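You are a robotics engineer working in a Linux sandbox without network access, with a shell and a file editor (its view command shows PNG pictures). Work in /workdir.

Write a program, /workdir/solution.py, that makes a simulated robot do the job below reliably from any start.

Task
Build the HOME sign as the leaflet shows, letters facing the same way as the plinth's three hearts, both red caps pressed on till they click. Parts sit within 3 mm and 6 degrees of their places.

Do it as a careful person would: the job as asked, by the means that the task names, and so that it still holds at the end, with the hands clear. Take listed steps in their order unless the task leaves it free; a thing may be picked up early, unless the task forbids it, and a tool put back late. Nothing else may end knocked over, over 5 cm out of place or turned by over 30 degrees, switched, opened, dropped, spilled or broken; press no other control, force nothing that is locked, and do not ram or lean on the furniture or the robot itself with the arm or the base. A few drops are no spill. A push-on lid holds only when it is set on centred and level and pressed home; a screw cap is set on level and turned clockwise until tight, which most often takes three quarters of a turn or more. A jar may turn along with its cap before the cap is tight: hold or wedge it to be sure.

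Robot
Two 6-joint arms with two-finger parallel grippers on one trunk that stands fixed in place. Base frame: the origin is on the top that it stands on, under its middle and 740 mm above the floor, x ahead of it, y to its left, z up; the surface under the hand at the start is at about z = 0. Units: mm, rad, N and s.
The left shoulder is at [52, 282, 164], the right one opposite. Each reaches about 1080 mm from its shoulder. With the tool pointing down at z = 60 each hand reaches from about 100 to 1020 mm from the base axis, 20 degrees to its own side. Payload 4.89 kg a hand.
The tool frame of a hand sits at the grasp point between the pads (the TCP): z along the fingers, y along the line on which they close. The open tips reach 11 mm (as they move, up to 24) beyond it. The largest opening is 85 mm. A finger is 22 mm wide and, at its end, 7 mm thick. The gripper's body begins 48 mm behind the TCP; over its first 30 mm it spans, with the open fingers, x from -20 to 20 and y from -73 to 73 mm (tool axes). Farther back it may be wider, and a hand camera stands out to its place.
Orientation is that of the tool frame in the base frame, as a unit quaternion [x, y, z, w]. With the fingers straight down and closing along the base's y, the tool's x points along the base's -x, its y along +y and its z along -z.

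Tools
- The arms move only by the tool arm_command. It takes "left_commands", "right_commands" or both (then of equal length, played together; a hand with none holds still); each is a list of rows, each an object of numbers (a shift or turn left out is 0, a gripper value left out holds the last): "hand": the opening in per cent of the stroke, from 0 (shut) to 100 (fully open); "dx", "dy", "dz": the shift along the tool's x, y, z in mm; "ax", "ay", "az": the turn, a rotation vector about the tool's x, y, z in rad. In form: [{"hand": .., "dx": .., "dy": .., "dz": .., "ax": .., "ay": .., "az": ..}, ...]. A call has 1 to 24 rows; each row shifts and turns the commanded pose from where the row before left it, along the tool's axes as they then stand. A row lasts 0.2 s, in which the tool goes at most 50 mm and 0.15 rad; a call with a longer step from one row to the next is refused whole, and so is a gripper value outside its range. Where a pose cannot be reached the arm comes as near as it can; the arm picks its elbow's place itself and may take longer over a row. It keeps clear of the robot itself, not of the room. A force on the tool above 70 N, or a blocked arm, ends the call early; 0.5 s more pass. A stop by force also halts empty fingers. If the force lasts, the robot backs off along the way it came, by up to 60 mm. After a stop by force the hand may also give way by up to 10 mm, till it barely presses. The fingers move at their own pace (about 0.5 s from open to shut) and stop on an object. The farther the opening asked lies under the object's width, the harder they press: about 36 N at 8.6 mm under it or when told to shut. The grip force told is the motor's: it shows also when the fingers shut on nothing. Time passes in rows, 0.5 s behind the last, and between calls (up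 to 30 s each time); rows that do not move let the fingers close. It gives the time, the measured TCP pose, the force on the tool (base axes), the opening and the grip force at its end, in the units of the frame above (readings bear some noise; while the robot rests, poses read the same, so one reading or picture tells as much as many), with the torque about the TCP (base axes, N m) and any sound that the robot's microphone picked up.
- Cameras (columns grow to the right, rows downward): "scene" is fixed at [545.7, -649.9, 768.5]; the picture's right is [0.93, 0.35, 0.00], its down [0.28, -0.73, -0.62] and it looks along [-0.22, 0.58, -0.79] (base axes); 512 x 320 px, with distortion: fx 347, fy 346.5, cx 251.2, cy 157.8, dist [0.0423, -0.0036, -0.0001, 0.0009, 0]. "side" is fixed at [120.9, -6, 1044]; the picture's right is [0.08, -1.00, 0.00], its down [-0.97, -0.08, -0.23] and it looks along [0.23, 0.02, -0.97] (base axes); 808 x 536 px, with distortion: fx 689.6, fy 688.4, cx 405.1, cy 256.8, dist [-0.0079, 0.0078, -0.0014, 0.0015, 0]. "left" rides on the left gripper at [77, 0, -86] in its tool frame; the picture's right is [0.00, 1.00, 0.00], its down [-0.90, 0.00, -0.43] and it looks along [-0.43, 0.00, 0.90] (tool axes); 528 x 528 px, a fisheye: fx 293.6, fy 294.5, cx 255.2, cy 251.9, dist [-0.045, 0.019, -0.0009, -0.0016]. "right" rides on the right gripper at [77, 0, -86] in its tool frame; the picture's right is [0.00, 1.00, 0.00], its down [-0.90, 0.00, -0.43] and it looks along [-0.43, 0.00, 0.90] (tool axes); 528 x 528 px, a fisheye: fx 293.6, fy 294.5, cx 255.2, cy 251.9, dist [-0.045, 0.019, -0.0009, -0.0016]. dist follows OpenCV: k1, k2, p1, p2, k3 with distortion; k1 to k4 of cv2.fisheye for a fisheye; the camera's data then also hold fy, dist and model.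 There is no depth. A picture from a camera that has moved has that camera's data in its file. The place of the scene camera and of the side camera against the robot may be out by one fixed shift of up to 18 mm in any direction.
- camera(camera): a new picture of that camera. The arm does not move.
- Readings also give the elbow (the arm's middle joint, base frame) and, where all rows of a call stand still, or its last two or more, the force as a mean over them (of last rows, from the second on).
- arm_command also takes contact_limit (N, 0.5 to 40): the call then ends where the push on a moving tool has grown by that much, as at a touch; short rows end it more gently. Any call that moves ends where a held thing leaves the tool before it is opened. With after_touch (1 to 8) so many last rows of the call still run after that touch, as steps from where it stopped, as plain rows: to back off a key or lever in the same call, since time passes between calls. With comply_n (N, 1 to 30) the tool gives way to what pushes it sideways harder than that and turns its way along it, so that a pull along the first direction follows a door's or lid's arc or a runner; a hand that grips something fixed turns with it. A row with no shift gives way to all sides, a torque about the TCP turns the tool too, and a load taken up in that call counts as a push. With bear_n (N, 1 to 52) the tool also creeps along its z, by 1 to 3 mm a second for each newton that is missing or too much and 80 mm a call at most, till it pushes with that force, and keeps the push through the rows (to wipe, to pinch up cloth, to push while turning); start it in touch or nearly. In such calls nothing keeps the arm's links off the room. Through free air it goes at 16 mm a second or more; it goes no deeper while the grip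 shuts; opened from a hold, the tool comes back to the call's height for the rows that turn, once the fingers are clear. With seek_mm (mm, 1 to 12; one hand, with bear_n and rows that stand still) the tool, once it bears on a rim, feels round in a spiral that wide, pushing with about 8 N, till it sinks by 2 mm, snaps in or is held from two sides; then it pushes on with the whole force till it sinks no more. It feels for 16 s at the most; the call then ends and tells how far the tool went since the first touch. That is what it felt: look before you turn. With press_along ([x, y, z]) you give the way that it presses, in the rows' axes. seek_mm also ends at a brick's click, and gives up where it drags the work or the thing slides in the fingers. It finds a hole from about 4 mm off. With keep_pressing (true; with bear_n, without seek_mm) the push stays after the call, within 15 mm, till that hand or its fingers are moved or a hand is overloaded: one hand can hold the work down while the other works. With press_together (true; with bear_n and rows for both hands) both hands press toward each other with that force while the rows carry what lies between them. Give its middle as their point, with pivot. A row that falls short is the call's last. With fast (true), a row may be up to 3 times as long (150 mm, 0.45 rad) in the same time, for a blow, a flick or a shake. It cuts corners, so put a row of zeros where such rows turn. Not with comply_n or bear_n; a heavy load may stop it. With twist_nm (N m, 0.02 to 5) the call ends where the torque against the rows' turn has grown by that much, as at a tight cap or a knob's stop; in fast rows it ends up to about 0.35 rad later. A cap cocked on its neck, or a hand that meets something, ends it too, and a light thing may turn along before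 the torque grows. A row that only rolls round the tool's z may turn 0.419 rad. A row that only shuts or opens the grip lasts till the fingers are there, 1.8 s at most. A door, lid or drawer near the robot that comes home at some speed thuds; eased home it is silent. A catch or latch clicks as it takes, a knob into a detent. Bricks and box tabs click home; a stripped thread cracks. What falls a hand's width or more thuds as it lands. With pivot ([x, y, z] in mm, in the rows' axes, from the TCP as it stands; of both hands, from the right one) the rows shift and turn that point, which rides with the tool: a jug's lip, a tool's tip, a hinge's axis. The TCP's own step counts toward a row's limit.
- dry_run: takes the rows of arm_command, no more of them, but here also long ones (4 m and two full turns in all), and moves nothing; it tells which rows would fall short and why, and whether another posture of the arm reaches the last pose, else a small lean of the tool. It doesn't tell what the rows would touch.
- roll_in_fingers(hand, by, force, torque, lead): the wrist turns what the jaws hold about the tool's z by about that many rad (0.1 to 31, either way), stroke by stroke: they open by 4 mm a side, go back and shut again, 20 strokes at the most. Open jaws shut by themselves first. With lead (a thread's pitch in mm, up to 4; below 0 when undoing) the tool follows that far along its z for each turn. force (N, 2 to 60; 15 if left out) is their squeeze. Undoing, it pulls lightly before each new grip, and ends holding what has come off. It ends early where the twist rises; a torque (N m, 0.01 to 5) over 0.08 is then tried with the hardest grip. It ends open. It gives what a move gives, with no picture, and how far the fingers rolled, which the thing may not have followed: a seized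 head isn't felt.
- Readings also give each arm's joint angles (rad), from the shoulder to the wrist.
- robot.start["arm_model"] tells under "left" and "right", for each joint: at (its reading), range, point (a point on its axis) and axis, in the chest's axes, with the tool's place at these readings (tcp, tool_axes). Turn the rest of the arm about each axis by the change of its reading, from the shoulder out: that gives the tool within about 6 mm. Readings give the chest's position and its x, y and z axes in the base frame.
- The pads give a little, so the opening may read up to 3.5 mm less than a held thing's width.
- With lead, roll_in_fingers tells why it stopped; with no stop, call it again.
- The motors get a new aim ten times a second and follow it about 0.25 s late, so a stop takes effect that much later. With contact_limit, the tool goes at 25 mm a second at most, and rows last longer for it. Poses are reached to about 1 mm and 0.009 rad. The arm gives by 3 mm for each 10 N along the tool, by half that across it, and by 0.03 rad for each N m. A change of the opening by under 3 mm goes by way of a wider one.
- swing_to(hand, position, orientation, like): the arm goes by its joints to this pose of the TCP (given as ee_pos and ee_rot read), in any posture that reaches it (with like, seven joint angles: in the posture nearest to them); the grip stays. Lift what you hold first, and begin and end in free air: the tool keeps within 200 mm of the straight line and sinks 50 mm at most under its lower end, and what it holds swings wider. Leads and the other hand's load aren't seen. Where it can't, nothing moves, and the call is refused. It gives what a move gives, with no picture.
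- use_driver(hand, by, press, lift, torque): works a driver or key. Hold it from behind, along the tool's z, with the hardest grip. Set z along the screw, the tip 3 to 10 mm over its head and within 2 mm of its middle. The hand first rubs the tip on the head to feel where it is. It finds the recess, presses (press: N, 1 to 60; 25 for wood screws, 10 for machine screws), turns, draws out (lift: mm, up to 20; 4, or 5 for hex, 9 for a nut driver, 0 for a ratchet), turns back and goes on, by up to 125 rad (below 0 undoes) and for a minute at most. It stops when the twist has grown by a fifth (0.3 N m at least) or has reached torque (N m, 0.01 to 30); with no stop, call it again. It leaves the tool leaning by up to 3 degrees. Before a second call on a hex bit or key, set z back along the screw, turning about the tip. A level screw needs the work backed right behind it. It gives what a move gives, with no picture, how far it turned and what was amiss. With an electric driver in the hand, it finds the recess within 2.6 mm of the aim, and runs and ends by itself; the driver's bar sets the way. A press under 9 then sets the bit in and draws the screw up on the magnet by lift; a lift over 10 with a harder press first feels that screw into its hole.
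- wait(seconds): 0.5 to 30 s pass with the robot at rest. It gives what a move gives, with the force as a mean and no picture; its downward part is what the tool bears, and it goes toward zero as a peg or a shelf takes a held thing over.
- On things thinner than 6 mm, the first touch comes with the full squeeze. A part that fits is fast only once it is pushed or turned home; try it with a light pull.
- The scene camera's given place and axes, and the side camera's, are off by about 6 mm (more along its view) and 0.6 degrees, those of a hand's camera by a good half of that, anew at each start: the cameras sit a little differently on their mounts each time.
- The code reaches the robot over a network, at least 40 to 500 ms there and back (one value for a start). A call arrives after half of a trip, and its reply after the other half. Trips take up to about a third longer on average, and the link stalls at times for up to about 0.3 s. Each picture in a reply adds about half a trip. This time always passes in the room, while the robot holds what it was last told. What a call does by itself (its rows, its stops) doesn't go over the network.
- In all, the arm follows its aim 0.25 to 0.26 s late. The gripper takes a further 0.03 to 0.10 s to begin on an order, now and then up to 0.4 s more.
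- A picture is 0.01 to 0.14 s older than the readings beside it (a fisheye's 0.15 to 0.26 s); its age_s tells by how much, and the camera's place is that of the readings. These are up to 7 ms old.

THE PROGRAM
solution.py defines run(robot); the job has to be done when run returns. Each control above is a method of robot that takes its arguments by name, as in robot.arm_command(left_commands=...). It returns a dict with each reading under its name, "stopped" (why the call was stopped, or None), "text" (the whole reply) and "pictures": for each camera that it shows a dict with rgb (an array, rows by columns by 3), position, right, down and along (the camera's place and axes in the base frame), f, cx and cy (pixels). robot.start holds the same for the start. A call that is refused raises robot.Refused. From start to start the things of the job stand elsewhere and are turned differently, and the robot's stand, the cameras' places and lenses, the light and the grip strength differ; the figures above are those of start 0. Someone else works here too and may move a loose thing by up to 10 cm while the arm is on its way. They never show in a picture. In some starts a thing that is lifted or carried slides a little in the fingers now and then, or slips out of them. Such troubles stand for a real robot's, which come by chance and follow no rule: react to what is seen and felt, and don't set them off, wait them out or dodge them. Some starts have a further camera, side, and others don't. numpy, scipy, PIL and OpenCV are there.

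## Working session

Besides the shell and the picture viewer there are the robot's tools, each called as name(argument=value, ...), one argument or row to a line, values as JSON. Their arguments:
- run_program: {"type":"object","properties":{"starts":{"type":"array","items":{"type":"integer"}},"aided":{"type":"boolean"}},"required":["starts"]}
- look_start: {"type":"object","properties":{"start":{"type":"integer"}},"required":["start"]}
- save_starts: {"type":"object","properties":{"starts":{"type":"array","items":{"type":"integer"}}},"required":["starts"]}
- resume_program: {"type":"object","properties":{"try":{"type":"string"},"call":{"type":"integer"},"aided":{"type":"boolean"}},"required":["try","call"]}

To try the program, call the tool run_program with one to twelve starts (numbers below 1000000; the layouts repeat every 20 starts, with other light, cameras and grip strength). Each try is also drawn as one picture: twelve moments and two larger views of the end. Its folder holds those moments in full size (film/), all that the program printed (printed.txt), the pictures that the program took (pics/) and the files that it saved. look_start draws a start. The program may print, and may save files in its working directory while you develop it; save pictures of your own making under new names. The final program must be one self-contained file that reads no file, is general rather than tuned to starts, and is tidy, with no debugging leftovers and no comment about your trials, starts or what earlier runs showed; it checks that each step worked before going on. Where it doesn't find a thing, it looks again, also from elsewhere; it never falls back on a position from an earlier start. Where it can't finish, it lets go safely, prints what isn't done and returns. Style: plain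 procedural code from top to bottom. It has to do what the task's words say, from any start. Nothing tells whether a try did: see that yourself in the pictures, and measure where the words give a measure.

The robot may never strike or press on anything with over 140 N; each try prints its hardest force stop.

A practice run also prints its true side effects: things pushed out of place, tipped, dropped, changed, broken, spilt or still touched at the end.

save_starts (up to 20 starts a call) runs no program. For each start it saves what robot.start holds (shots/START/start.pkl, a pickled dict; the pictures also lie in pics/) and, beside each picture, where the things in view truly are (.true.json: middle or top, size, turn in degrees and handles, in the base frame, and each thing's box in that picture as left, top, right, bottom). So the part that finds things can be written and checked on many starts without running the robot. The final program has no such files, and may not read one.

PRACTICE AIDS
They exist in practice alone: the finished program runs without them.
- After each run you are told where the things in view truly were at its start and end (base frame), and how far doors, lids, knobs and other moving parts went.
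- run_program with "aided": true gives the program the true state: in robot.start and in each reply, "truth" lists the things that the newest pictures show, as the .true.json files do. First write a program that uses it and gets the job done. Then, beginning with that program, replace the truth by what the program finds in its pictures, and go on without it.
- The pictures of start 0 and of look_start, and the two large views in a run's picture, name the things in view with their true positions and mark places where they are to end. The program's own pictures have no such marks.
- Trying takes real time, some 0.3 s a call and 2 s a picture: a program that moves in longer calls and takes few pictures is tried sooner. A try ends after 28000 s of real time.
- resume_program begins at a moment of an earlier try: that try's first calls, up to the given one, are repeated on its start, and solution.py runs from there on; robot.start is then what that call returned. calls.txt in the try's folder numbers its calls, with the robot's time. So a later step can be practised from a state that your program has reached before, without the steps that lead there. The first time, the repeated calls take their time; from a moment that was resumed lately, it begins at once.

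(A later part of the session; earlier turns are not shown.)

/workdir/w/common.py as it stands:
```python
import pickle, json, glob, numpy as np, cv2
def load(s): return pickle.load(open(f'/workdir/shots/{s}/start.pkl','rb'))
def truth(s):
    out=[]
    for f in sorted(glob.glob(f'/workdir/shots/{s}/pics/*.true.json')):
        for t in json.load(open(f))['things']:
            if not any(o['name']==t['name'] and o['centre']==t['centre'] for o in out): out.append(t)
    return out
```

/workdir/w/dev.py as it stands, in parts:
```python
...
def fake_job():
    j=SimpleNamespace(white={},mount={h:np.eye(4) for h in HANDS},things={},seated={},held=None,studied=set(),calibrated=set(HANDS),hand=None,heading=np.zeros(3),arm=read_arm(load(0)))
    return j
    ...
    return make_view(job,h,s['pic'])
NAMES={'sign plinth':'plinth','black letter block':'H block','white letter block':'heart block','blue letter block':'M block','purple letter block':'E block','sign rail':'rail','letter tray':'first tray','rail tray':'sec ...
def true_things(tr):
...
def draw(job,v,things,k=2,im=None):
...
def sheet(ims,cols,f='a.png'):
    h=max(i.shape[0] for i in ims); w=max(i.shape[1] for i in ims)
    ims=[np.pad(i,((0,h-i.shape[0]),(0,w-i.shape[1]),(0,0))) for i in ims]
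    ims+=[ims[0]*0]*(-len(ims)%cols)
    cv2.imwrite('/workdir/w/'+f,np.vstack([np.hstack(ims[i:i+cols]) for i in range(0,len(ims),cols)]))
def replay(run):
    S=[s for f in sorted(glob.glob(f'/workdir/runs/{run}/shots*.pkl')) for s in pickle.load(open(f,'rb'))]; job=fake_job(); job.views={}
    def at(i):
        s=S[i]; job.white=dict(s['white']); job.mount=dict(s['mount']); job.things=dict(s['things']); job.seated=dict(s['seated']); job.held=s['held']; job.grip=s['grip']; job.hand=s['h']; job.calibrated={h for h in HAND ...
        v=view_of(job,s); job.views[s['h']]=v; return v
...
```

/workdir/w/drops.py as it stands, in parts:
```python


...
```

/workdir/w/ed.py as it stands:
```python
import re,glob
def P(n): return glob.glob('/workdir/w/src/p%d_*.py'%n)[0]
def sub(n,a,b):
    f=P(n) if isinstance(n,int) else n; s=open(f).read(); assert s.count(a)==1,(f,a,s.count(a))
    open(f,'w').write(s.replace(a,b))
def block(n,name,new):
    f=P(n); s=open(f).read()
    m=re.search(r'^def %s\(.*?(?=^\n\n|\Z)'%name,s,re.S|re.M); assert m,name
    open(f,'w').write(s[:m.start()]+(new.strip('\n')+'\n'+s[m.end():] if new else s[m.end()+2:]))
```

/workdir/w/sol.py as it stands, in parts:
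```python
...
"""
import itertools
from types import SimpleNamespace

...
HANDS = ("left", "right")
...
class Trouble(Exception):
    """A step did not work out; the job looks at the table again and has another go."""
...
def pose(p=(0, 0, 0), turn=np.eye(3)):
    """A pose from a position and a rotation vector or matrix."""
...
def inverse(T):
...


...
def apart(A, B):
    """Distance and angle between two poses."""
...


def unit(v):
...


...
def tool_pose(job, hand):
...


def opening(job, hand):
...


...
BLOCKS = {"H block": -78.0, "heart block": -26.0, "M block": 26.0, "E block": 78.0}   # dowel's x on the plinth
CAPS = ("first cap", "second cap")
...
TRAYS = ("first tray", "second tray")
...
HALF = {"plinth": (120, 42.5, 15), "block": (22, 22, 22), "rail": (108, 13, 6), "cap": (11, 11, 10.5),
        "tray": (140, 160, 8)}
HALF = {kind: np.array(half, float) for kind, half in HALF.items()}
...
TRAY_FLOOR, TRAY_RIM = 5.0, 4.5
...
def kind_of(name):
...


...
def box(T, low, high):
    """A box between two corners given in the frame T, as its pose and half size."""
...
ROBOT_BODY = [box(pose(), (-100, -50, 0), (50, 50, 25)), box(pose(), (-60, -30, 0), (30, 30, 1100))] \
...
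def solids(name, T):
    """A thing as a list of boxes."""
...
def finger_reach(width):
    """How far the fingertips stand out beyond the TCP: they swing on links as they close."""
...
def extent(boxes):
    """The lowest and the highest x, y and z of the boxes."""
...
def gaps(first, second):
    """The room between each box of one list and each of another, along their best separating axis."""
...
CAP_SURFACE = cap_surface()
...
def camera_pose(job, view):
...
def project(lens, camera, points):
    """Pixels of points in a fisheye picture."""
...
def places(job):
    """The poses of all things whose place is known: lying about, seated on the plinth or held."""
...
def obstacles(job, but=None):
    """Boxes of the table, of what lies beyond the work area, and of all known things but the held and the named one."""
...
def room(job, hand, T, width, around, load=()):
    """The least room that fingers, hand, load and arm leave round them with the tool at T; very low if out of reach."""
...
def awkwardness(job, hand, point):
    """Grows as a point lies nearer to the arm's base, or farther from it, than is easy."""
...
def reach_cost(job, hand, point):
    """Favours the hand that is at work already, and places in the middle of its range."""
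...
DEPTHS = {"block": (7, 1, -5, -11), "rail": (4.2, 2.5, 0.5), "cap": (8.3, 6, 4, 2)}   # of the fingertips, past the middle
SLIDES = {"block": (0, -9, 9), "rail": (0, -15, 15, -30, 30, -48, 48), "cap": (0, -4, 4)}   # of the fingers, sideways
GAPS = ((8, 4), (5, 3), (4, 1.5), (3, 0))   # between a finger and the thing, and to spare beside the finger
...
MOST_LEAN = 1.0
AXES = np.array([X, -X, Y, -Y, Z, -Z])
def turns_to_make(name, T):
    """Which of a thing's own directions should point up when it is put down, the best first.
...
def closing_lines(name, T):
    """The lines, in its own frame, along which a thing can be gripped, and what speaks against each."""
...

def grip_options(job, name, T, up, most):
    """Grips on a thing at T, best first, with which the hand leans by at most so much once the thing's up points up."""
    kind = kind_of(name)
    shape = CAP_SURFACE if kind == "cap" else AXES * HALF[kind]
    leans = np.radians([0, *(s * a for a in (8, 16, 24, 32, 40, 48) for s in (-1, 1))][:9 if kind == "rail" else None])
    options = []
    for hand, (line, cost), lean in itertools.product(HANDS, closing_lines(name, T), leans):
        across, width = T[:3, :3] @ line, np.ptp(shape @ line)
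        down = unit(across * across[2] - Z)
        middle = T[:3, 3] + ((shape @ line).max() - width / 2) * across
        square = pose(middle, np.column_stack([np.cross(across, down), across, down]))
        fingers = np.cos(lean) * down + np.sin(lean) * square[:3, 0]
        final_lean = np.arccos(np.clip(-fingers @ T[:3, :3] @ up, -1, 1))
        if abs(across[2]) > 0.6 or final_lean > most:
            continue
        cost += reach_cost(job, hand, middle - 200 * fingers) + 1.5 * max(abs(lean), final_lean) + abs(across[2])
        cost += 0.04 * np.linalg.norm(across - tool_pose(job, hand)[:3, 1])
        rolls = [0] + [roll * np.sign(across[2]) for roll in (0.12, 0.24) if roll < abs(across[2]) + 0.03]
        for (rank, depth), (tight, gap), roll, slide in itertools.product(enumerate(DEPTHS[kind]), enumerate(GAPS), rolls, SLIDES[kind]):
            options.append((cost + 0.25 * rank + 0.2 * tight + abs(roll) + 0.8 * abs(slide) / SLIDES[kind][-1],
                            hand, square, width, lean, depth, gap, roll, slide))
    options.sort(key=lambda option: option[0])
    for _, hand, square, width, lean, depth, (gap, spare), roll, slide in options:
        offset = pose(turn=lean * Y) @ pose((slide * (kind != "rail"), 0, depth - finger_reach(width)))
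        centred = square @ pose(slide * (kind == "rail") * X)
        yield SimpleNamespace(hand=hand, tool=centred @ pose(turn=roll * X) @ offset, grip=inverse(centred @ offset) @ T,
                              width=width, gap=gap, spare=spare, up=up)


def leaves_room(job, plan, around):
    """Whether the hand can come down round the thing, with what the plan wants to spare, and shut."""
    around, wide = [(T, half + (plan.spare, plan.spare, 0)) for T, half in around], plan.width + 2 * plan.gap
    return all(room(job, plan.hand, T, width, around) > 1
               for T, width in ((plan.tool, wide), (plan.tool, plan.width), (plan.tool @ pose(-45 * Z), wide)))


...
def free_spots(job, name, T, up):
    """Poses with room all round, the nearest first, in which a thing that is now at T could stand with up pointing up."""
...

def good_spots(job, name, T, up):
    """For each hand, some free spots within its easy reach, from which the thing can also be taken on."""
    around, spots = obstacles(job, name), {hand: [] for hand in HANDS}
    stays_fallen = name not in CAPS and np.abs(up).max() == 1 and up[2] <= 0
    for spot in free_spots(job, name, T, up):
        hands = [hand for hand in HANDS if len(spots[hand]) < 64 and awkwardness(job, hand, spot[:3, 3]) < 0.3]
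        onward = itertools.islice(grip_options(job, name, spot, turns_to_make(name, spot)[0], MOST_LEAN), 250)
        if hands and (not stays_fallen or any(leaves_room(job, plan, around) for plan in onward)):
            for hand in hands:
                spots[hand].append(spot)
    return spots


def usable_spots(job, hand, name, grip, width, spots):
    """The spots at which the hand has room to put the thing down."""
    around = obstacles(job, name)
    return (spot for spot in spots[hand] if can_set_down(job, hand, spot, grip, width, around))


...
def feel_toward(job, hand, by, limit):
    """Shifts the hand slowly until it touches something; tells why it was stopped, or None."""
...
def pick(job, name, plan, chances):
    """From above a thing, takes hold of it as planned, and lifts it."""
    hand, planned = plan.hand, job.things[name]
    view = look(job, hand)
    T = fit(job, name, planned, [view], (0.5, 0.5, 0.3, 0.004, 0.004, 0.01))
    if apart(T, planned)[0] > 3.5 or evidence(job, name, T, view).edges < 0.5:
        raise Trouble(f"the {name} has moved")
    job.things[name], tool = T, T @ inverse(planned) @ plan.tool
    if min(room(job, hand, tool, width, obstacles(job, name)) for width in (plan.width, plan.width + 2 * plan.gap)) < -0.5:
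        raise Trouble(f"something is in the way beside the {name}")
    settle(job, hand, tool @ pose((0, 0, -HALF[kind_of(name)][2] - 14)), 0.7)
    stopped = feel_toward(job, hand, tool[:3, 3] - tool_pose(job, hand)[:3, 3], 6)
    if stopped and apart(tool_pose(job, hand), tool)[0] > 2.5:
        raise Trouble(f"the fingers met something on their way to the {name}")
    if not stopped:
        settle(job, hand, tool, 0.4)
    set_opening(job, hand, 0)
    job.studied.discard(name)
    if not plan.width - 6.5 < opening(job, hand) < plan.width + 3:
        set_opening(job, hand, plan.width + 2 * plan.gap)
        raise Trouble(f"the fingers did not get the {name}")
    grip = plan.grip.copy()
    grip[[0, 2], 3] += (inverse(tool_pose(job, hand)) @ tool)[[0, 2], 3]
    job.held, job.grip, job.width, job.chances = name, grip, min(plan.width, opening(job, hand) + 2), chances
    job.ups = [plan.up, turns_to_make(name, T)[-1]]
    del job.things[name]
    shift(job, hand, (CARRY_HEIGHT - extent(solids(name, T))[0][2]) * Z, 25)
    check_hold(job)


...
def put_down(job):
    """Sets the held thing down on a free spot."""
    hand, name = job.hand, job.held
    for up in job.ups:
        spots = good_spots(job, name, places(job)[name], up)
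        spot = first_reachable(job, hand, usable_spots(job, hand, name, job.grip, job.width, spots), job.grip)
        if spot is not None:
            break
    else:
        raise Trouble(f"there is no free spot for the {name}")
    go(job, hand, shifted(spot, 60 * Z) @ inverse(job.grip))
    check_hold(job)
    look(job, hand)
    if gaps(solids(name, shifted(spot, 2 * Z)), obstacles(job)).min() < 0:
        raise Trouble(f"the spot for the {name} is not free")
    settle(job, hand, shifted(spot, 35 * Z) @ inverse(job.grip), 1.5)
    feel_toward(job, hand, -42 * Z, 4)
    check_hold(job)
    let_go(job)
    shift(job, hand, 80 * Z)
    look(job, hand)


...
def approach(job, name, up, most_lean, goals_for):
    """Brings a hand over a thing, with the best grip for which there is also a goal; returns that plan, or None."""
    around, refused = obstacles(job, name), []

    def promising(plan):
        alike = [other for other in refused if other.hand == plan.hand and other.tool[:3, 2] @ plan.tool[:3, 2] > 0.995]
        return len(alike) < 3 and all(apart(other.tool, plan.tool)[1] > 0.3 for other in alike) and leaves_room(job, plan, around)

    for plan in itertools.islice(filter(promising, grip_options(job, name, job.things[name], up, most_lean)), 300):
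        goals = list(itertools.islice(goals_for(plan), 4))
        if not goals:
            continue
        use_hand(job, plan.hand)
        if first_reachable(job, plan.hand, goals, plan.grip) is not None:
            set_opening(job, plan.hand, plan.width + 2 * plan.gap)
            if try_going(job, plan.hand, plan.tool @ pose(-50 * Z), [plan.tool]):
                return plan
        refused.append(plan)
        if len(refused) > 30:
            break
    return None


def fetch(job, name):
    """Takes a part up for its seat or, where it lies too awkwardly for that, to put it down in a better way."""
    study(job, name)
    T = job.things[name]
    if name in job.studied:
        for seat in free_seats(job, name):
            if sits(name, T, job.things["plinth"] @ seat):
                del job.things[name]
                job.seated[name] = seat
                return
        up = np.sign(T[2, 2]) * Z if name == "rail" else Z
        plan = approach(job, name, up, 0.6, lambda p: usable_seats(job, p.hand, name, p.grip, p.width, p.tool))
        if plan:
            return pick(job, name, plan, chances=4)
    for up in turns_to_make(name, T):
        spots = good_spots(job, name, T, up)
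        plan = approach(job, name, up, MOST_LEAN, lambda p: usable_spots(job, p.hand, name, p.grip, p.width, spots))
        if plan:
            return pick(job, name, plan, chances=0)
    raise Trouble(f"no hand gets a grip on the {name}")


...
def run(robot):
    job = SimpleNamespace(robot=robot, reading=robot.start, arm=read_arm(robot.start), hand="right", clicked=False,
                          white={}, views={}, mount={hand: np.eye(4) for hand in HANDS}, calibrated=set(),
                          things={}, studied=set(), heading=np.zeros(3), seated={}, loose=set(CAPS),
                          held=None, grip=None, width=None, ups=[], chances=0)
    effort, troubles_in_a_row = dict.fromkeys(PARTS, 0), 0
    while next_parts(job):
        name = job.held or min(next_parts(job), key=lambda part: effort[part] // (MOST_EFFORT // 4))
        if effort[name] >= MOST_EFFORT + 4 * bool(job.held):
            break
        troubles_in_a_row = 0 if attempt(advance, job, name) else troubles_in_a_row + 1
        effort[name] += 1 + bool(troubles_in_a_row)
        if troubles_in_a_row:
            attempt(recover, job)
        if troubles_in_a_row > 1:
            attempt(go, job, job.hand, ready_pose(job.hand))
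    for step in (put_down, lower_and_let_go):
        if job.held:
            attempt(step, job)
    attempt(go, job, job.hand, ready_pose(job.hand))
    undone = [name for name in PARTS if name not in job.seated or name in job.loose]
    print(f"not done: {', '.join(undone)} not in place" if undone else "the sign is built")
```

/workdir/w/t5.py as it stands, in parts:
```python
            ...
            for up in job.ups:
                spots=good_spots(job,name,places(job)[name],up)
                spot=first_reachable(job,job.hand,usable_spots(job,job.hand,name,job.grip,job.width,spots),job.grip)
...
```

```bash
cd /workdir/w; sed -n 88,135p ../runs/018_start124/log.txt | grep "studied\|pick\|w 4" | cut -c1-170; sed -n 337,392p ../runs/018_start123/log.txt | grep "picture\|pick\|stop: st" | cut -c1-150 | tail -12; cat > t24.py <<'E'
from dev import *
ims=[]
for a in sys.argv[2:]:
    run,idx,name=a.split(':'); name={'1':CAPS[0],'2':CAPS[1],'H':'H block','h':'heart block','M':'M block','E':'E block','r':'rail','p':'plinth'}[name]; S,job,at=replay(run)
    for i in map(int,idx.split(',')):
        v=at(i); T=places(job).get(name); c=project(v.lens,camera_pose(job,v),T[:3,3]); x,y=np.clip(c-110,0,308).astype(int)
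        th={name:T}; th['boxes']=[b for t in TRAYS if t in job.things for b in solids(t,job.things[t])[1:]]
        ims.append(draw(job,v,th,k=2)[2*y:2*y+440,2*x:2*x+440])
sheet(ims,int(sys.argv[1]))
E
python3 t24.py 3 018_start124:23,24,26:H 018_start123:$(sed -n 335,341p ../runs/018_start123/log.txt | grep picture | awk '{print $2}' | tr '\n' ',' | sed 's/,$//'):r
```

```text
   studied H block T(272.7 157.4 29.6|y98.0 t89.9) err [ 0.66  0.36 -0.42] yaw -0.0 (true tilt 90) [0.86, 0.8, 0.83, 0.97]
  > pick  H block plan(left T(294.6 154.7 54.4|y-161.4 t41.7) w44 gap3 grip[ 0.    0.   33.23]) {'chances': 0} @167
       cmd left 1 {} stop:  pos [294.5 154.2  55.2] F [-0.4 -0.5  5. ] w 48.1 t 318.2
   studied H block T(271.3 158.5 30.1|y96.8 t89.9) err [0.25 0.53 0.1 ] yaw -0.2 (true tilt 90) [0.82, 0.79, 0.81, 0.99]
  > pick  H block plan(left T(296.4 156.1 51.6|y-157.7 t49.6) w44 gap3 grip[ 0.    0.   33.23]) {'chances': 0} @204
       cmd left 1 {} stop:  pos [297.2 155.5  52.5] F [-0.1 -2.2  4.1] w 48.5 t 403.2
     picture 91 right T(335.8 -313.2 119.0|y179.8 t0.3)
     picture 92 right T(345.8 -305.7 123.5|y67.8 t0.3)
  > pick  rail plan(right T(295.5 -312.5 30.8|y-179.8 t0.4) w26 gap3 grip[-48.     0.    20.07]) {'chances': 4} @620
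     picture 93 right T(294.3 -312.4 81.9|y-179.8 t0.6)
       cmd right 6 {'contact_limit': 6} stop: stopped in row 6 (right hand): TOUCH pos [ 295.1 -312.3   33.4] F [0.  1.1 0.2] w 31.8 t 1207.7
   picture 94 right T(294.9 -312.8 188.6|y-180.0 t0.4)
     picture 95 right T(336.3 -314.6 121.4|y180.0 t0.1)
     picture 96 right T(343.9 -318.7 123.1|y-67.6 t0.3)
  > pick  rail plan(right T(313.4 -312.3 31.3|y-179.9 t0.0) w26 gap3 grip[-30.     0.    20.07]) {'chances': 4} @646
     picture 97 right T(314.6 -311.4 81.7|y-179.9 t0.3)
       cmd right 5 {'contact_limit': 6} stop: stopped in row 5 (right hand): TOUCH pos [ 312.3 -313.3   33.3] F [-0.4 -0.2 -0.8] w 31.9 t 1254.3
     picture 98 right T(193.9 -88.9 161.2|y175.5 t0.2)
```

View /workdir/w/a.png

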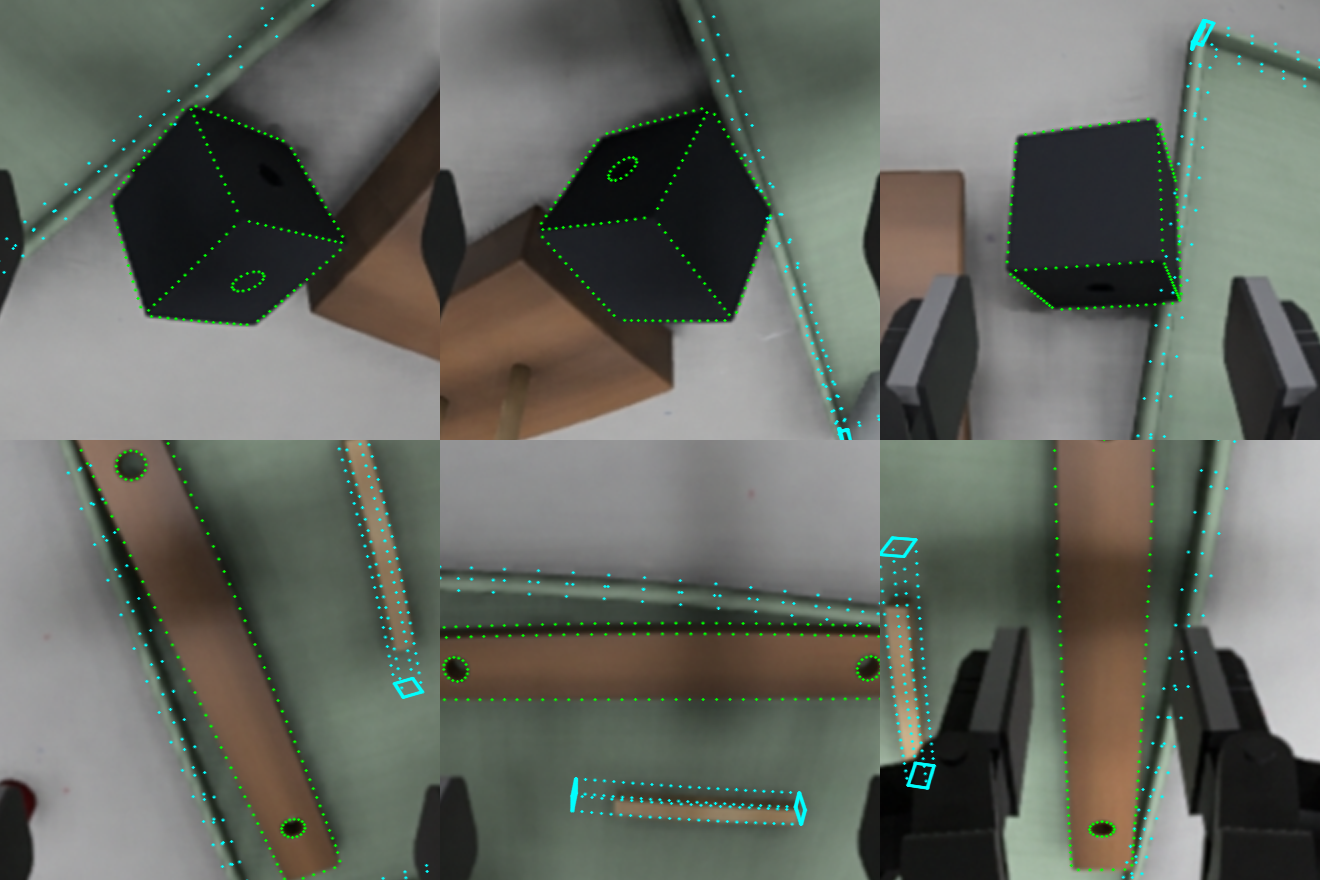

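```bash
cd /workdir/w; cat > e.py <<'E'
from ed import *
sub(0,'import itertools\n','import functools\nimport itertools\n')
block(5,'leaves_room','')
block(5,'grip_options','''
def leaves_room(job, hand, tool, width, gap, spare, around):
    """Whether the hand can come down round a thing, with so much to spare, and shut."""
    around, wide = [(T, half + (spare, spare, 0)) for T, half in around], width + 2 * gap
    return all(room(job, hand, T, w, around) > 1 for T, w in ((tool, wide), (tool, width), (tool @ pose(-45 * Z), wide)))


def grip_styles(job, name, T, up, most):
    """The hands, closing lines and leans for a thing at T, with their costs.

    The hand leans by at most so much once the thing's direction up points up.
    """
    kind = kind_of(name)
    shape = CAP_SURFACE if kind == "cap" else AXES * HALF[kind]
    leans = np.radians([0, *(s * a for a in (8, 16, 24, 32, 40, 48) for s in (-1, 1))][:9 if kind == "rail" else None])
    for hand, (line, cost), lean in itertools.product(HANDS, closing_lines(name, T), leans):
        across, width = T[:3, :3] @ line, np.ptp(shape @ line)
        down = unit(across * across[2] - Z)
        middle = T[:3, 3] + ((shape @ line).max() - width / 2) * across
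        square = pose(middle, np.column_stack([np.cross(across, down), across, down]))
        fingers = np.cos(lean) * down + np.sin(lean) * square[:3, 0]
        final_lean = np.arccos(np.clip(-fingers @ T[:3, :3] @ up, -1, 1))
        if abs(across[2]) > 0.6 or final_lean > most:
            continue
        cost += reach_cost(job, hand, middle - 200 * fingers) + 1.5 * max(abs(lean), final_lean) + abs(across[2])
        cost += 0.04 * np.linalg.norm(across - tool_pose(job, hand)[:3, 1])
        rolls = [0] + [roll * np.sign(across[2]) for roll in (0.12, 0.24) if roll < abs(across[2]) + 0.03]
        for roll, slide in itertools.product(rolls, SLIDES[kind]):
            yield SimpleNamespace(cost=cost + abs(roll) + 0.8 * abs(slide) / SLIDES[kind][-1], hand=hand, square=square,
                                  width=width, lean=lean, roll=roll, slide=slide)


def grip_options(job, name, T, up, most):
    """The grips on a thing at T for which there is room, best first."""
    kind, around, styles = kind_of(name), obstacles(job, name), list(grip_styles(job, name, T, up, most))

    @functools.cache
    def plan(index, rank, tightness):
        style, depth, (gap, spare) = styles[index], DEPTHS[kind][rank], GAPS[tightness]
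        centred = style.square @ pose(style.slide * (kind == "rail") * X)
        offset = pose(turn=style.lean * Y) @ pose((style.slide * (kind != "rail"), 0, depth - finger_reach(style.width)))
        tool = centred @ pose(turn=style.roll * X) @ offset
        if not leaves_room(job, style.hand, tool, style.width, gap, spare, around):
            return None
        return SimpleNamespace(hand=style.hand, tool=tool, grip=inverse(centred @ offset) @ T, width=style.width,
                               gap=gap, depth=depth, up=up)

    variants = itertools.product(range(len(styles)), range(len(DEPTHS[kind])), range(len(GAPS)))
    for index, rank, tightness in sorted(variants, key=lambda v: styles[v[0]].cost + 0.25 * v[1] + 0.2 * v[2]):
        if plan(index, -1, -1) and plan(index, rank, tightness):   # the shallowest, tightest variant rules out most
            yield plan(index, rank, tightness)
''')
block(5,'good_spots','''
def good_spots(job, name, T, up):
    """For each hand, some free spots within its easy reach, from which the thing can also be taken on."""
    spots = {hand: [] for hand in HANDS}
    stays_fallen = name not in CAPS and np.abs(up).max() == 1 and up[2] <= 0
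    for spot in free_spots(job, name, T, up):
        hands = [hand for hand in HANDS if len(spots[hand]) < 64 and awkwardness(job, hand, spot[:3, 3]) < 0.3]
        if hands and (not stays_fallen or any(grip_options(job, name, spot, turns_to_make(name, spot)[0], MOST_LEAN))):
            for hand in hands:
                spots[hand].append(spot)
    return spots
''')
sub(7,'''    around, refused = obstacles(job, name), []
''','''    refused = list(job.missed)
''')
sub(7,''' for other in alike) and leaves_room(job, plan, around)''',''' for other in alike)''')
sub(7,'''    raise Trouble(f"no hand gets a grip on the {name}")''','''    job.missed = []
    raise Trouble(f"no hand gets a grip on the {name}")''')
sub(7,'ups=[], chances=0','ups=[], chances=0, missed=[]')
sub(6,'''    stopped = feel_toward(job, hand, tool[:3, 3] - tool_pose(job, hand)[:3, 3], 6)
    if stopped and apart(tool_pose(job, hand), tool)[0] > 2.5:''','''    job.missed = [plan]
    stopped = feel_toward(job, hand, tool[:3, 3] - tool_pose(job, hand)[:3, 3], 6)
    if stopped and apart(tool_pose(job, hand), tool)[0] > plan.depth - DEPTHS[kind_of(name)][-1] + 2:''')
sub(6,'''opening(job, hand) < plan.width + 3:''','''opening(job, hand) < plan.width + (3 if chances else 7):''')
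sub(6,'''    job.ups = [plan.up, turns_to_make(name, T)[-1]]
''','''    job.ups, job.missed = [plan.up, turns_to_make(name, T)[-1]], []
''')
sub(7,'effort[name] += 1 + bool(troubles_in_a_row)','effort[name] += 1 + troubles_in_a_row')
sub('dev.py',"hand=None,","hand=None,missed=[],")
E
python3 e.py; (timeout 550 python3 t5.py cap 2 against v 0 1 2 3 4 5; timeout 200 python3 t5.py cap 1 v 1 7 11) > o1.txt 2>&1 & (timeout 250 python3 t5.py block 2 against; timeout 250 python3 t5.py rail 2 against) > o2.txt 2>&1 ; wait; cut -c1-170 o1.txt o2.txt
```

```text
0 first cap [369. -30.  11.] [129.   0.   0.] near -7 plinth: ok r0>0 r48>44 SEAT r0 56s
1 first cap [262. -95.  10.] [180.   0.   0.] near -3 plinth: ok r0>0 l40>51 l16>48 SEAT l0 96s
2 first cap [ 366. -164.   11.] [90.  0.  0.] near -2 plinth: ok r0>0 r18>49 SEAT r0 34s
3 first cap [ 347. -275.   10.] [154.   0.   0.] near -6 second tray: ok r0>0 r32>33 r32>32 SEAT r0 37s
4 first cap [ 395. -120.   11.] [103.   0.   0.] near -2 plinth: ok r0>14 r25>41 SEAT r0 28s
5 first cap [ 339. -270.   15.] [180.   0.   0.] near -5 second tray: ok r0>0 r40>51 r32>32 SEAT r0 94s
cap 2 bad 0 of 6
1 first cap [ 280. -268.   15.] [180.   0.   0.] near -0 second tray: ok r0>0 l40>51 l8>45 SEAT l0 162s
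block 2 bad 0 of 20
7 rail [ 340. -227.    6.] [0. 0. 0.] near 1 second tray: no hand gets a grip on the rail  3s
12 rail [ 169. -368.   18.] [90.  0.  0.] near 0 second tray: no hand gets a grip on the rail  10s
rail 2 bad 2 of 20
```

```bash
cd /workdir/w; nproc; ps aux --sort=-%cpu | head -4 | cut -c1-150; timeout 400 python3 t22.py 1 2>&1 | cut -c1-150 | head -24
```

```text
2
USER       PID %CPU %MEM    VSZ   RSS TTY      STAT START   TIME COMMAND
root         1  0.6  0.3  67192 12892 ?        S<Ll Dec21   2:11 /process_api --firecracker-init --addr 0.0.0.0:2024 --max-ws-buffer-size 32768 --bloc
root        41  0.0  0.0      0     0 ?        S    Dec21   0:13 [kcompactd0]
approach up [0. 0. 1.] plans with room [0, 0] None 0s
approach up [0.44 0.   0.9 ] plans with room [0, 0] None 0s
approach up [-0.44  0.    0.9 ] plans with room [0, 0] None 0s
approach up [0.   0.44 0.9 ] plans with room [0, 0] None 0s
approach up [ 0.   -0.44  0.9 ] plans with room [0, 0] None 0s
approach up [0.6 0.  0.8] plans with room [0, 0] None 0s
approach up [-0.6  0.   0.8] plans with room [0, 0] None 0s
approach up [0.  0.6 0.8] plans with room [0, 0] None 0s
approach up [ 0.  -0.6  0.8] plans with room [0, 0] None 0s
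approach up [1.   0.   0.02] plans with room [45, 0] None 6s
approach up [-1.    0.    0.02] plans with room [0, 0] None 1s
approach up [0.   1.   0.02] plans with room [0, 0] None 0s
approach up [ 0.   -1.    0.02] plans with room [0, 0] None 1s
  reach right None 4 [array([ 200., -160.]), array([ 200., -160.]), array([ 200., -160.]), array([ 200., -160.])] True
approach up [ 0.  0. -1.] plans with room [1, 1] (4, array([ 0.  ,  0.  , 16.24])) 1s
  reach right first cap 4 [array([ 200., -160.]), array([ 200., -160.]), array([ 200., -160.]), array([ 200., -160.])] True
approach up [0. 0. 1.] plans with room [0, 0] None 0s
approach up [0.44 0.   0.9 ] plans with room [0, 0] None 0s
approach up [-0.44  0.    0.9 ] plans with room [0, 0] None 0s
approach up [0.   0.44 0.9 ] plans with room [0, 0] None 0s
approach up [ 0.   -0.44  0.9 ] plans with room [0, 0] None 0s
approach up [0.6 0.  0.8] plans with room [0, 0] None 0s
approach up [-0.6  0.   0.8] plans with room [0, 0] None 0s
approach up [0.  0.6 0.8] plans with room [0, 0] None 0s
```

```bash
cd /workdir/w; cat > e.py <<'E'
from ed import *
block(5,'free_spots','''
def free_spots(job, hand, name, T, up):
    """Poses within a hand's easy reach and with room all round, the nearest first.

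    In each, a thing that is now at T stands with its direction up pointing up.
    """
    around, turned = obstacles(job, name) + ROBOT_BODY, Rotation.align_vectors([Z], [up])[0].as_matrix()
    low, high = extent(solids(name, pose(turn=turned)))
    cells = [np.array([x, y, floor]) for x in range(200, 600, 40) for y in range(-560, 561, 40) for floor in (0, TRAY_FLOOR)]
    cells = [cell for cell in cells if awkwardness(job, hand, cell) < 0.3 and np.linalg.norm((cell - T[:3, 3])[:2]) > 30]
    cells.sort(key=lambda cell: np.linalg.norm(cell - T[:3, 3] * (1, 1, 0)))
    for cell, yaw in itertools.product(cells, np.arange(8) * np.pi / 4):
        frame = pose(cell - low[2] * Z, yaw * Z)
        if gaps([box(frame, low + (-28, -28, 1), high + (28, 28, 0))], around).min() > 0:
            yield frame @ pose(turn=turned)
''')
block(5,'good_spots','''
def good_spots(job, hand, name, T, up):
    """Some free spots from which the thing can also be taken on."""
    spots = free_spots(job, hand, name, T, up)
    if name not in CAPS and np.abs(up).max() == 1 and up[2] <= 0:
        spots = (spot for spot in spots if any(grip_options(job, name, spot, turns_to_make(name, spot)[0], MOST_LEAN)))
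    return list(itertools.islice(spots, 64))
''')
sub(5,'for spot in spots[hand] if can_set_down','for spot in spots if can_set_down')
sub(6,'good_spots(job, name, places(job)[name], up)','good_spots(job, hand, name, places(job)[name], up)')
sub(7,'''        spots = good_spots(job, name, T, up)
        plan = approach(job, name, up, MOST_LEAN, lambda p: usable_spots(job, p.hand, name, p.grip, p.width, spots))''',
'''        spots = functools.cache(lambda hand: good_spots(job, hand, name, T, up))
        plan = approach(job, name, up, MOST_LEAN, lambda p: usable_spots(job, p.hand, name, p.grip, p.width, spots(p.hand)))''')
sub('t5.py','good_spots(job,name,','good_spots(job,job.hand,name,')
E
python3 e.py; (timeout 280 python3 t5.py cap 2 against v 0 1 2 3 4 5; timeout 280 python3 t5.py cap 1 v 1 7 11) > o1.txt 2>&1 & (timeout 250 python3 t5.py block 3 against; timeout 250 python3 t5.py rail 3 against) > o2.txt 2>&1 ; wait; cut -c1-170 o1.txt o2.txt
```

```text
0 first cap [369. -30.  11.] [129.   0.   0.] near -7 plinth: ok r0>0 r48>44 SEAT r0 49s
1 first cap [262. -95.  10.] [180.   0.   0.] near -3 plinth: ok r0>0 l40>51 l16>48 SEAT l0 57s
2 first cap [ 366. -164.   11.] [90.  0.  0.] near -2 plinth: ok r0>0 r18>49 SEAT r0 32s
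3 first cap [ 347. -275.   10.] [154.   0.   0.] near -6 second tray: ok r0>0 r32>33 r32>32 SEAT r0 24s
4 first cap [ 395. -120.   11.] [103.   0.   0.] near -2 plinth: ok r0>14 r25>41 SEAT r0 15s
5 first cap [ 339. -270.   15.] [180.   0.   0.] near -5 second tray: ok r0>0 r40>51 r32>32 SEAT r0 20s
cap 2 bad 0 of 6
1 first cap [ 280. -268.   15.] [180.   0.   0.] near -0 second tray: ok r0>0 l40>51 l8>45 SEAT l0 67s
7 first cap [ 308. -262.   16.] [129.   0.   0.] near -2 second tray: ok r0>0 r16>24 l32>32 SEAT l0 100s
11 first cap [ 117. -272.   11.] [90.  0.  0.] near 0 plinth: no hand gets a grip on the first cap  18s
cap 1 bad 1 of 3
block 3 bad 0 of 20
9 rail [ 310. -360.   11.] [0. 0. 0.] near 1 second tray: no hand gets a grip on the rail  1s
rail 3 bad 1 of 20
```

```bash
cd /workdir/w; cat > t25.py <<'E'
from dev import *
import os
for run in sorted(glob.glob('/workdir/runs/%s_start*'%sys.argv[1])):
    run=os.path.basename(run); L=open(f'/workdir/runs/{run}/log.txt').read().split('\n'); last={}; i=-1; out=[]
    for f in sorted(glob.glob(f'/workdir/runs/{run}/shots*.pkl')):
      for s in pickle.load(open(f,'rb')):
        i+=1; tr={NAMES.get(t['name']):t for t in s['truth']}
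        for n in s['seated']:
            if n in BLOCKS and n in tr and 'plinth' in tr:
                d=(tr[n]['yaw']-tr['plinth']['yaw']+90)%180-90
                if abs(d-last.get(n,0))>=2:
                    k=[j for j,l in enumerate(L) if re.match(r' *picture %d '%i,l)][0]
                    out.append('   %s %+.0f at pic %d after: %s'%(n,d,i,[l.strip()[:40] for l in L[:k] if 'DROP' in l or 'TROUBLE' in l or '> insert' in l][-1])); last[n]=d
    print(run,*out,sep='\n')
E
python3 t25.py 018; grep -n -B6 "it fell short" ../runs/018_start138/log.txt | cut -c1-200
```

```text
018_start123
018_start124
018_start132
018_start134
018_start135
018_start137
018_start138
   E block +5 at pic 82 after: !! TROUBLE test drop
018_start139
   M block -4 at pic 123 after: > insert  T(319.7 -18.1 84.0|y91.0 t0.0)
214-   picture 53 left T(191.3 -159.8 101.3|y179.9 t35.2)
215-    stock: LOST second cap T(414.0 -441.1 12.4|y9.1 t0.0)
216-   settle 1.5 calls 1 from [-0.27  0.2  24.8 ] to [1.23 0.6  0.2 ] mrad [ 0.6  -2.34 -1.91]
217-     cmd left 11 {'contact_limit': 4} stop: stopped in row 11 (left hand): TOUCH pos [ 191.6 -160.6   42.1] F [-0.8 -0.4  0.7] w 43.8 t 704.9
218-  > let_go   @345
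219-       cmd left 1 {} stop:  pos [ 191.6 -160.6   42.1] F [-0.5  0.   0.6] w 53.3 t 706.2
220:    !! TROUBLE the left hand did not arrive: it fell short
```

```bash
cd /workdir/; L=runs/018_start139/log.txt; n=$(grep -n "picture 123 " $L | cut -d: -f1); sed -n "$((n-16)),$((n+3))p" $L | cut -c1-210; L=runs/018_start138/log.txt; grep -n "DROP\|picture 82 " $L | cut -c1-120; sed -n 220,226p $L | cut -c1-200
```

```text
    stock: rail new T(243.1 -29.6 12.2|y78.4 t0.2) err [ 2.05 -0.58  6.15] yaw 179.4 (true tilt 180)
> fetch  rail  @776
  > study  rail  @776
     picture 120 left T(242.8 -36.1 123.8|y-90.0 t0.4)
      stock: rail from T(243.1 -29.6 12.2|y78.4 t0.2) T(240.6 -29.1 6.4|y78.6 t0.5) err [-0.42 -0.07  0.41] yaw 179.6 (true tilt 180)
     picture 121 left T(234.8 -26.5 118.7|y157.6 t0.3)
   studied rail T(240.8 -29.1 6.5|y78.5 t0.3) err [-0.21 -0.12  0.51] yaw 179.5 (true tilt 180) [0.84, 0.99]
     cmd left 1 {} stop:  pos [234.8 -26.5 118.6] F [-0.4  0.4  0.4] w 33.9 t 1467.0
  > pick  rail plan(left T(240.7 -29.1 26.6|y78.5 t0.3) w26 gap4 grip[-0.    0.   20.07]) {'chances': 4} @788
     picture 122 left T(240.3 -28.5 76.4|y78.8 t0.2)
     settle 0.7 calls 2 from [-0.56  0.64 29.83] to [ 0.24 -0.26  0.13] mrad [ 0.61 -2.61  1.19]
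       cmd left 6 {'contact_limit': 6} stop:  pos [240.6 -29.1  26.7] F [-2.1  1.6  1.2] w 33.9 t 1478.1
     settle 0.4 calls 2 from [-0.35  0.04  0.13] to [0.05 0.44 0.13] mrad [ 0.61 -2.61  1.19]
       cmd left 1 {} stop:  pos [241.2 -28.9  26.5] F [-0.4 -0.3  2.4] w 25.7 t 1481.2
> insert  T(319.7 -18.1 84.0|y91.0 t0.0)  @798
  > line_up  T(-0.0 0.0 65.0|y180.0 t0.0)  @798
     picture 123 left T(320.1 -16.2 160.8|y90.6 t0.2)
     grip [-0.18 -0.13 21.98] tilt(y) -0.1 {'shown': 0.6, 'edges': 0.89, 'colour': 0.6, 'hole': 0.0} plinth T(319.7 -18.1 19.0|y-89.0 t0.0) {'shown': 0.31, 'edges': 1.0, 'colour': 1.0, 'hole': 0.0}
     settle calls 3 from [ 0.23  1.56 29.87] to [-0.07 -0.44 -0.53] mrad [-4.66  1.27  3.7 ]
     picture 124 left T(319.8 -18.2 130.4|y91.3 t0.4)
59:!! TEST DROP H block f 0.48 T(385.6 163.5 165.9|y-84.2 t3.7)
135:!! TEST DROP heart block f 0.76 T(288.3 -35.4 167.8|y-75.1 t5.0)
185:!! TEST DROP M block f 1.00 T(308.4 -78.6 168.4|y-90.6 t24.5)
274:!! TEST DROP E block f 0.72 T(337.5 5.7 168.0|y-107.5 t6.8)
348:!! TEST DROP rail f 0.60 T(297.0 -166.3 151.8|y107.4 t13.5)
353:   picture 82 left T(297.2 -149.8 190.3|y-72.8 t13.5)
398:!! TEST DROP first cap f 0.54 T(377.2 -75.3 154.4|y-134.1 t5.6)
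446:!! TEST DROP second cap f 0.50 T(363.6 -281.0 155.9|y116.6 t6.3)
    !! TROUBLE the left hand did not arrive: it fell short
> recover   @347
     cmd left 1 {} stop:  pos [ 173.5 -160.3   68. ] F [ 0.1 -0.3 -0.5] w 57.1 t 711.7
     cmd left 1 {} stop:  pos [ 172.7 -160.4  190.9] F [-0.6 -0.2 -0.5] w 85.2 t 716.5
   picture 54 left T(172.7 -160.4 190.9|y179.9 t35.2)
    stock: M block new T(190.4 -160.2 21.6|y-0.0 t0.4) err [ 0.45  0.85 -0.42] yaw -0.0 (true tilt 0)
    stock: second tray from T(333.1 -381.5 8.0|y85.9 t0.0) T(337.7 -373.4 8.0|y85.9 t0.0) 
```

```bash
cd /workdir; ls; ls w w/src; wc -l w/src/*; cat w/build.py; cat w/ed.py
```

```text
pics
runs
shots
solution.py
start0
w
w:
__pycache__
a.png
b.png
bench_make.py
build.py
collect.py
common.py
dev.py
drops.py
e.py
ed.py
meas.py
mv.py
o1.txt
o2.txt
probe.py
res.py
side0.png
side1.png
side2.png
side3.png
side4.png
sol.py
src
src_012
src_013
src_016
t1.py
t10.py
t11.py
t12.py
t13.py
t14.py
t15.py
t16.py
t17.py
t18.py
t19.py
t2.py
t20.py
t21.py
t22.py
t23.py
t24.py
t25.py
t3.py
t4.py
t5.py
t6.py
t7.py
t8.py
t9.py
tracing.py

w/src:
p0_head.py
p1_motion.py
p2_shapes.py
p3_view.py
p4_find.py
p5_plan.py
p6_skills.py
p7_run.py
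   62 w/src/p0_head.py
  154 w/src/p1_motion.py
  212 w/src/p2_shapes.py
  105 w/src/p3_view.py
  299 w/src/p4_find.py
  303 w/src/p5_plan.py
  336 w/src/p6_skills.py
  158 w/src/p7_run.py
 1629 total
import glob,sys
src=''.join(open(f).read() for f in sorted(glob.glob('/workdir/w/src/p*.py')))
if 'final' not in sys.argv: src+=open('/workdir/w/tracing.py').read()
for a in sys.argv[1:]:
    if a.startswith('drop='): src+='\nDROP=%s\n'%a[5:]+open('/workdir/w/drops.py').read()
    if a.startswith('extra='): src+='\n'+open('/workdir/w/'+a[6:]).read()
compile(src,'solution.py','exec')
open('/workdir/solution.py','w').write(src); print(len(src.split('\n')),'lines')
import re,glob
def P(n): return glob.glob('/workdir/w/src/p%d_*.py'%n)[0]
def sub(n,a,b):
    f=P(n) if isinstance(n,int) else n; s=open(f).read(); assert s.count(a)==1,(f,a,s.count(a))
    open(f,'w').write(s.replace(a,b))
def block(n,name,new):
    f=P(n); s=open(f).read()
    m=re.search(r'^def %s\(.*?(?=^\n\n|\Z)'%name,s,re.S|re.M); assert m,name
    open(f,'w').write(s[:m.start()]+(new.strip('\n')+'\n'+s[m.end():] if new else s[m.end()+2:]))
```

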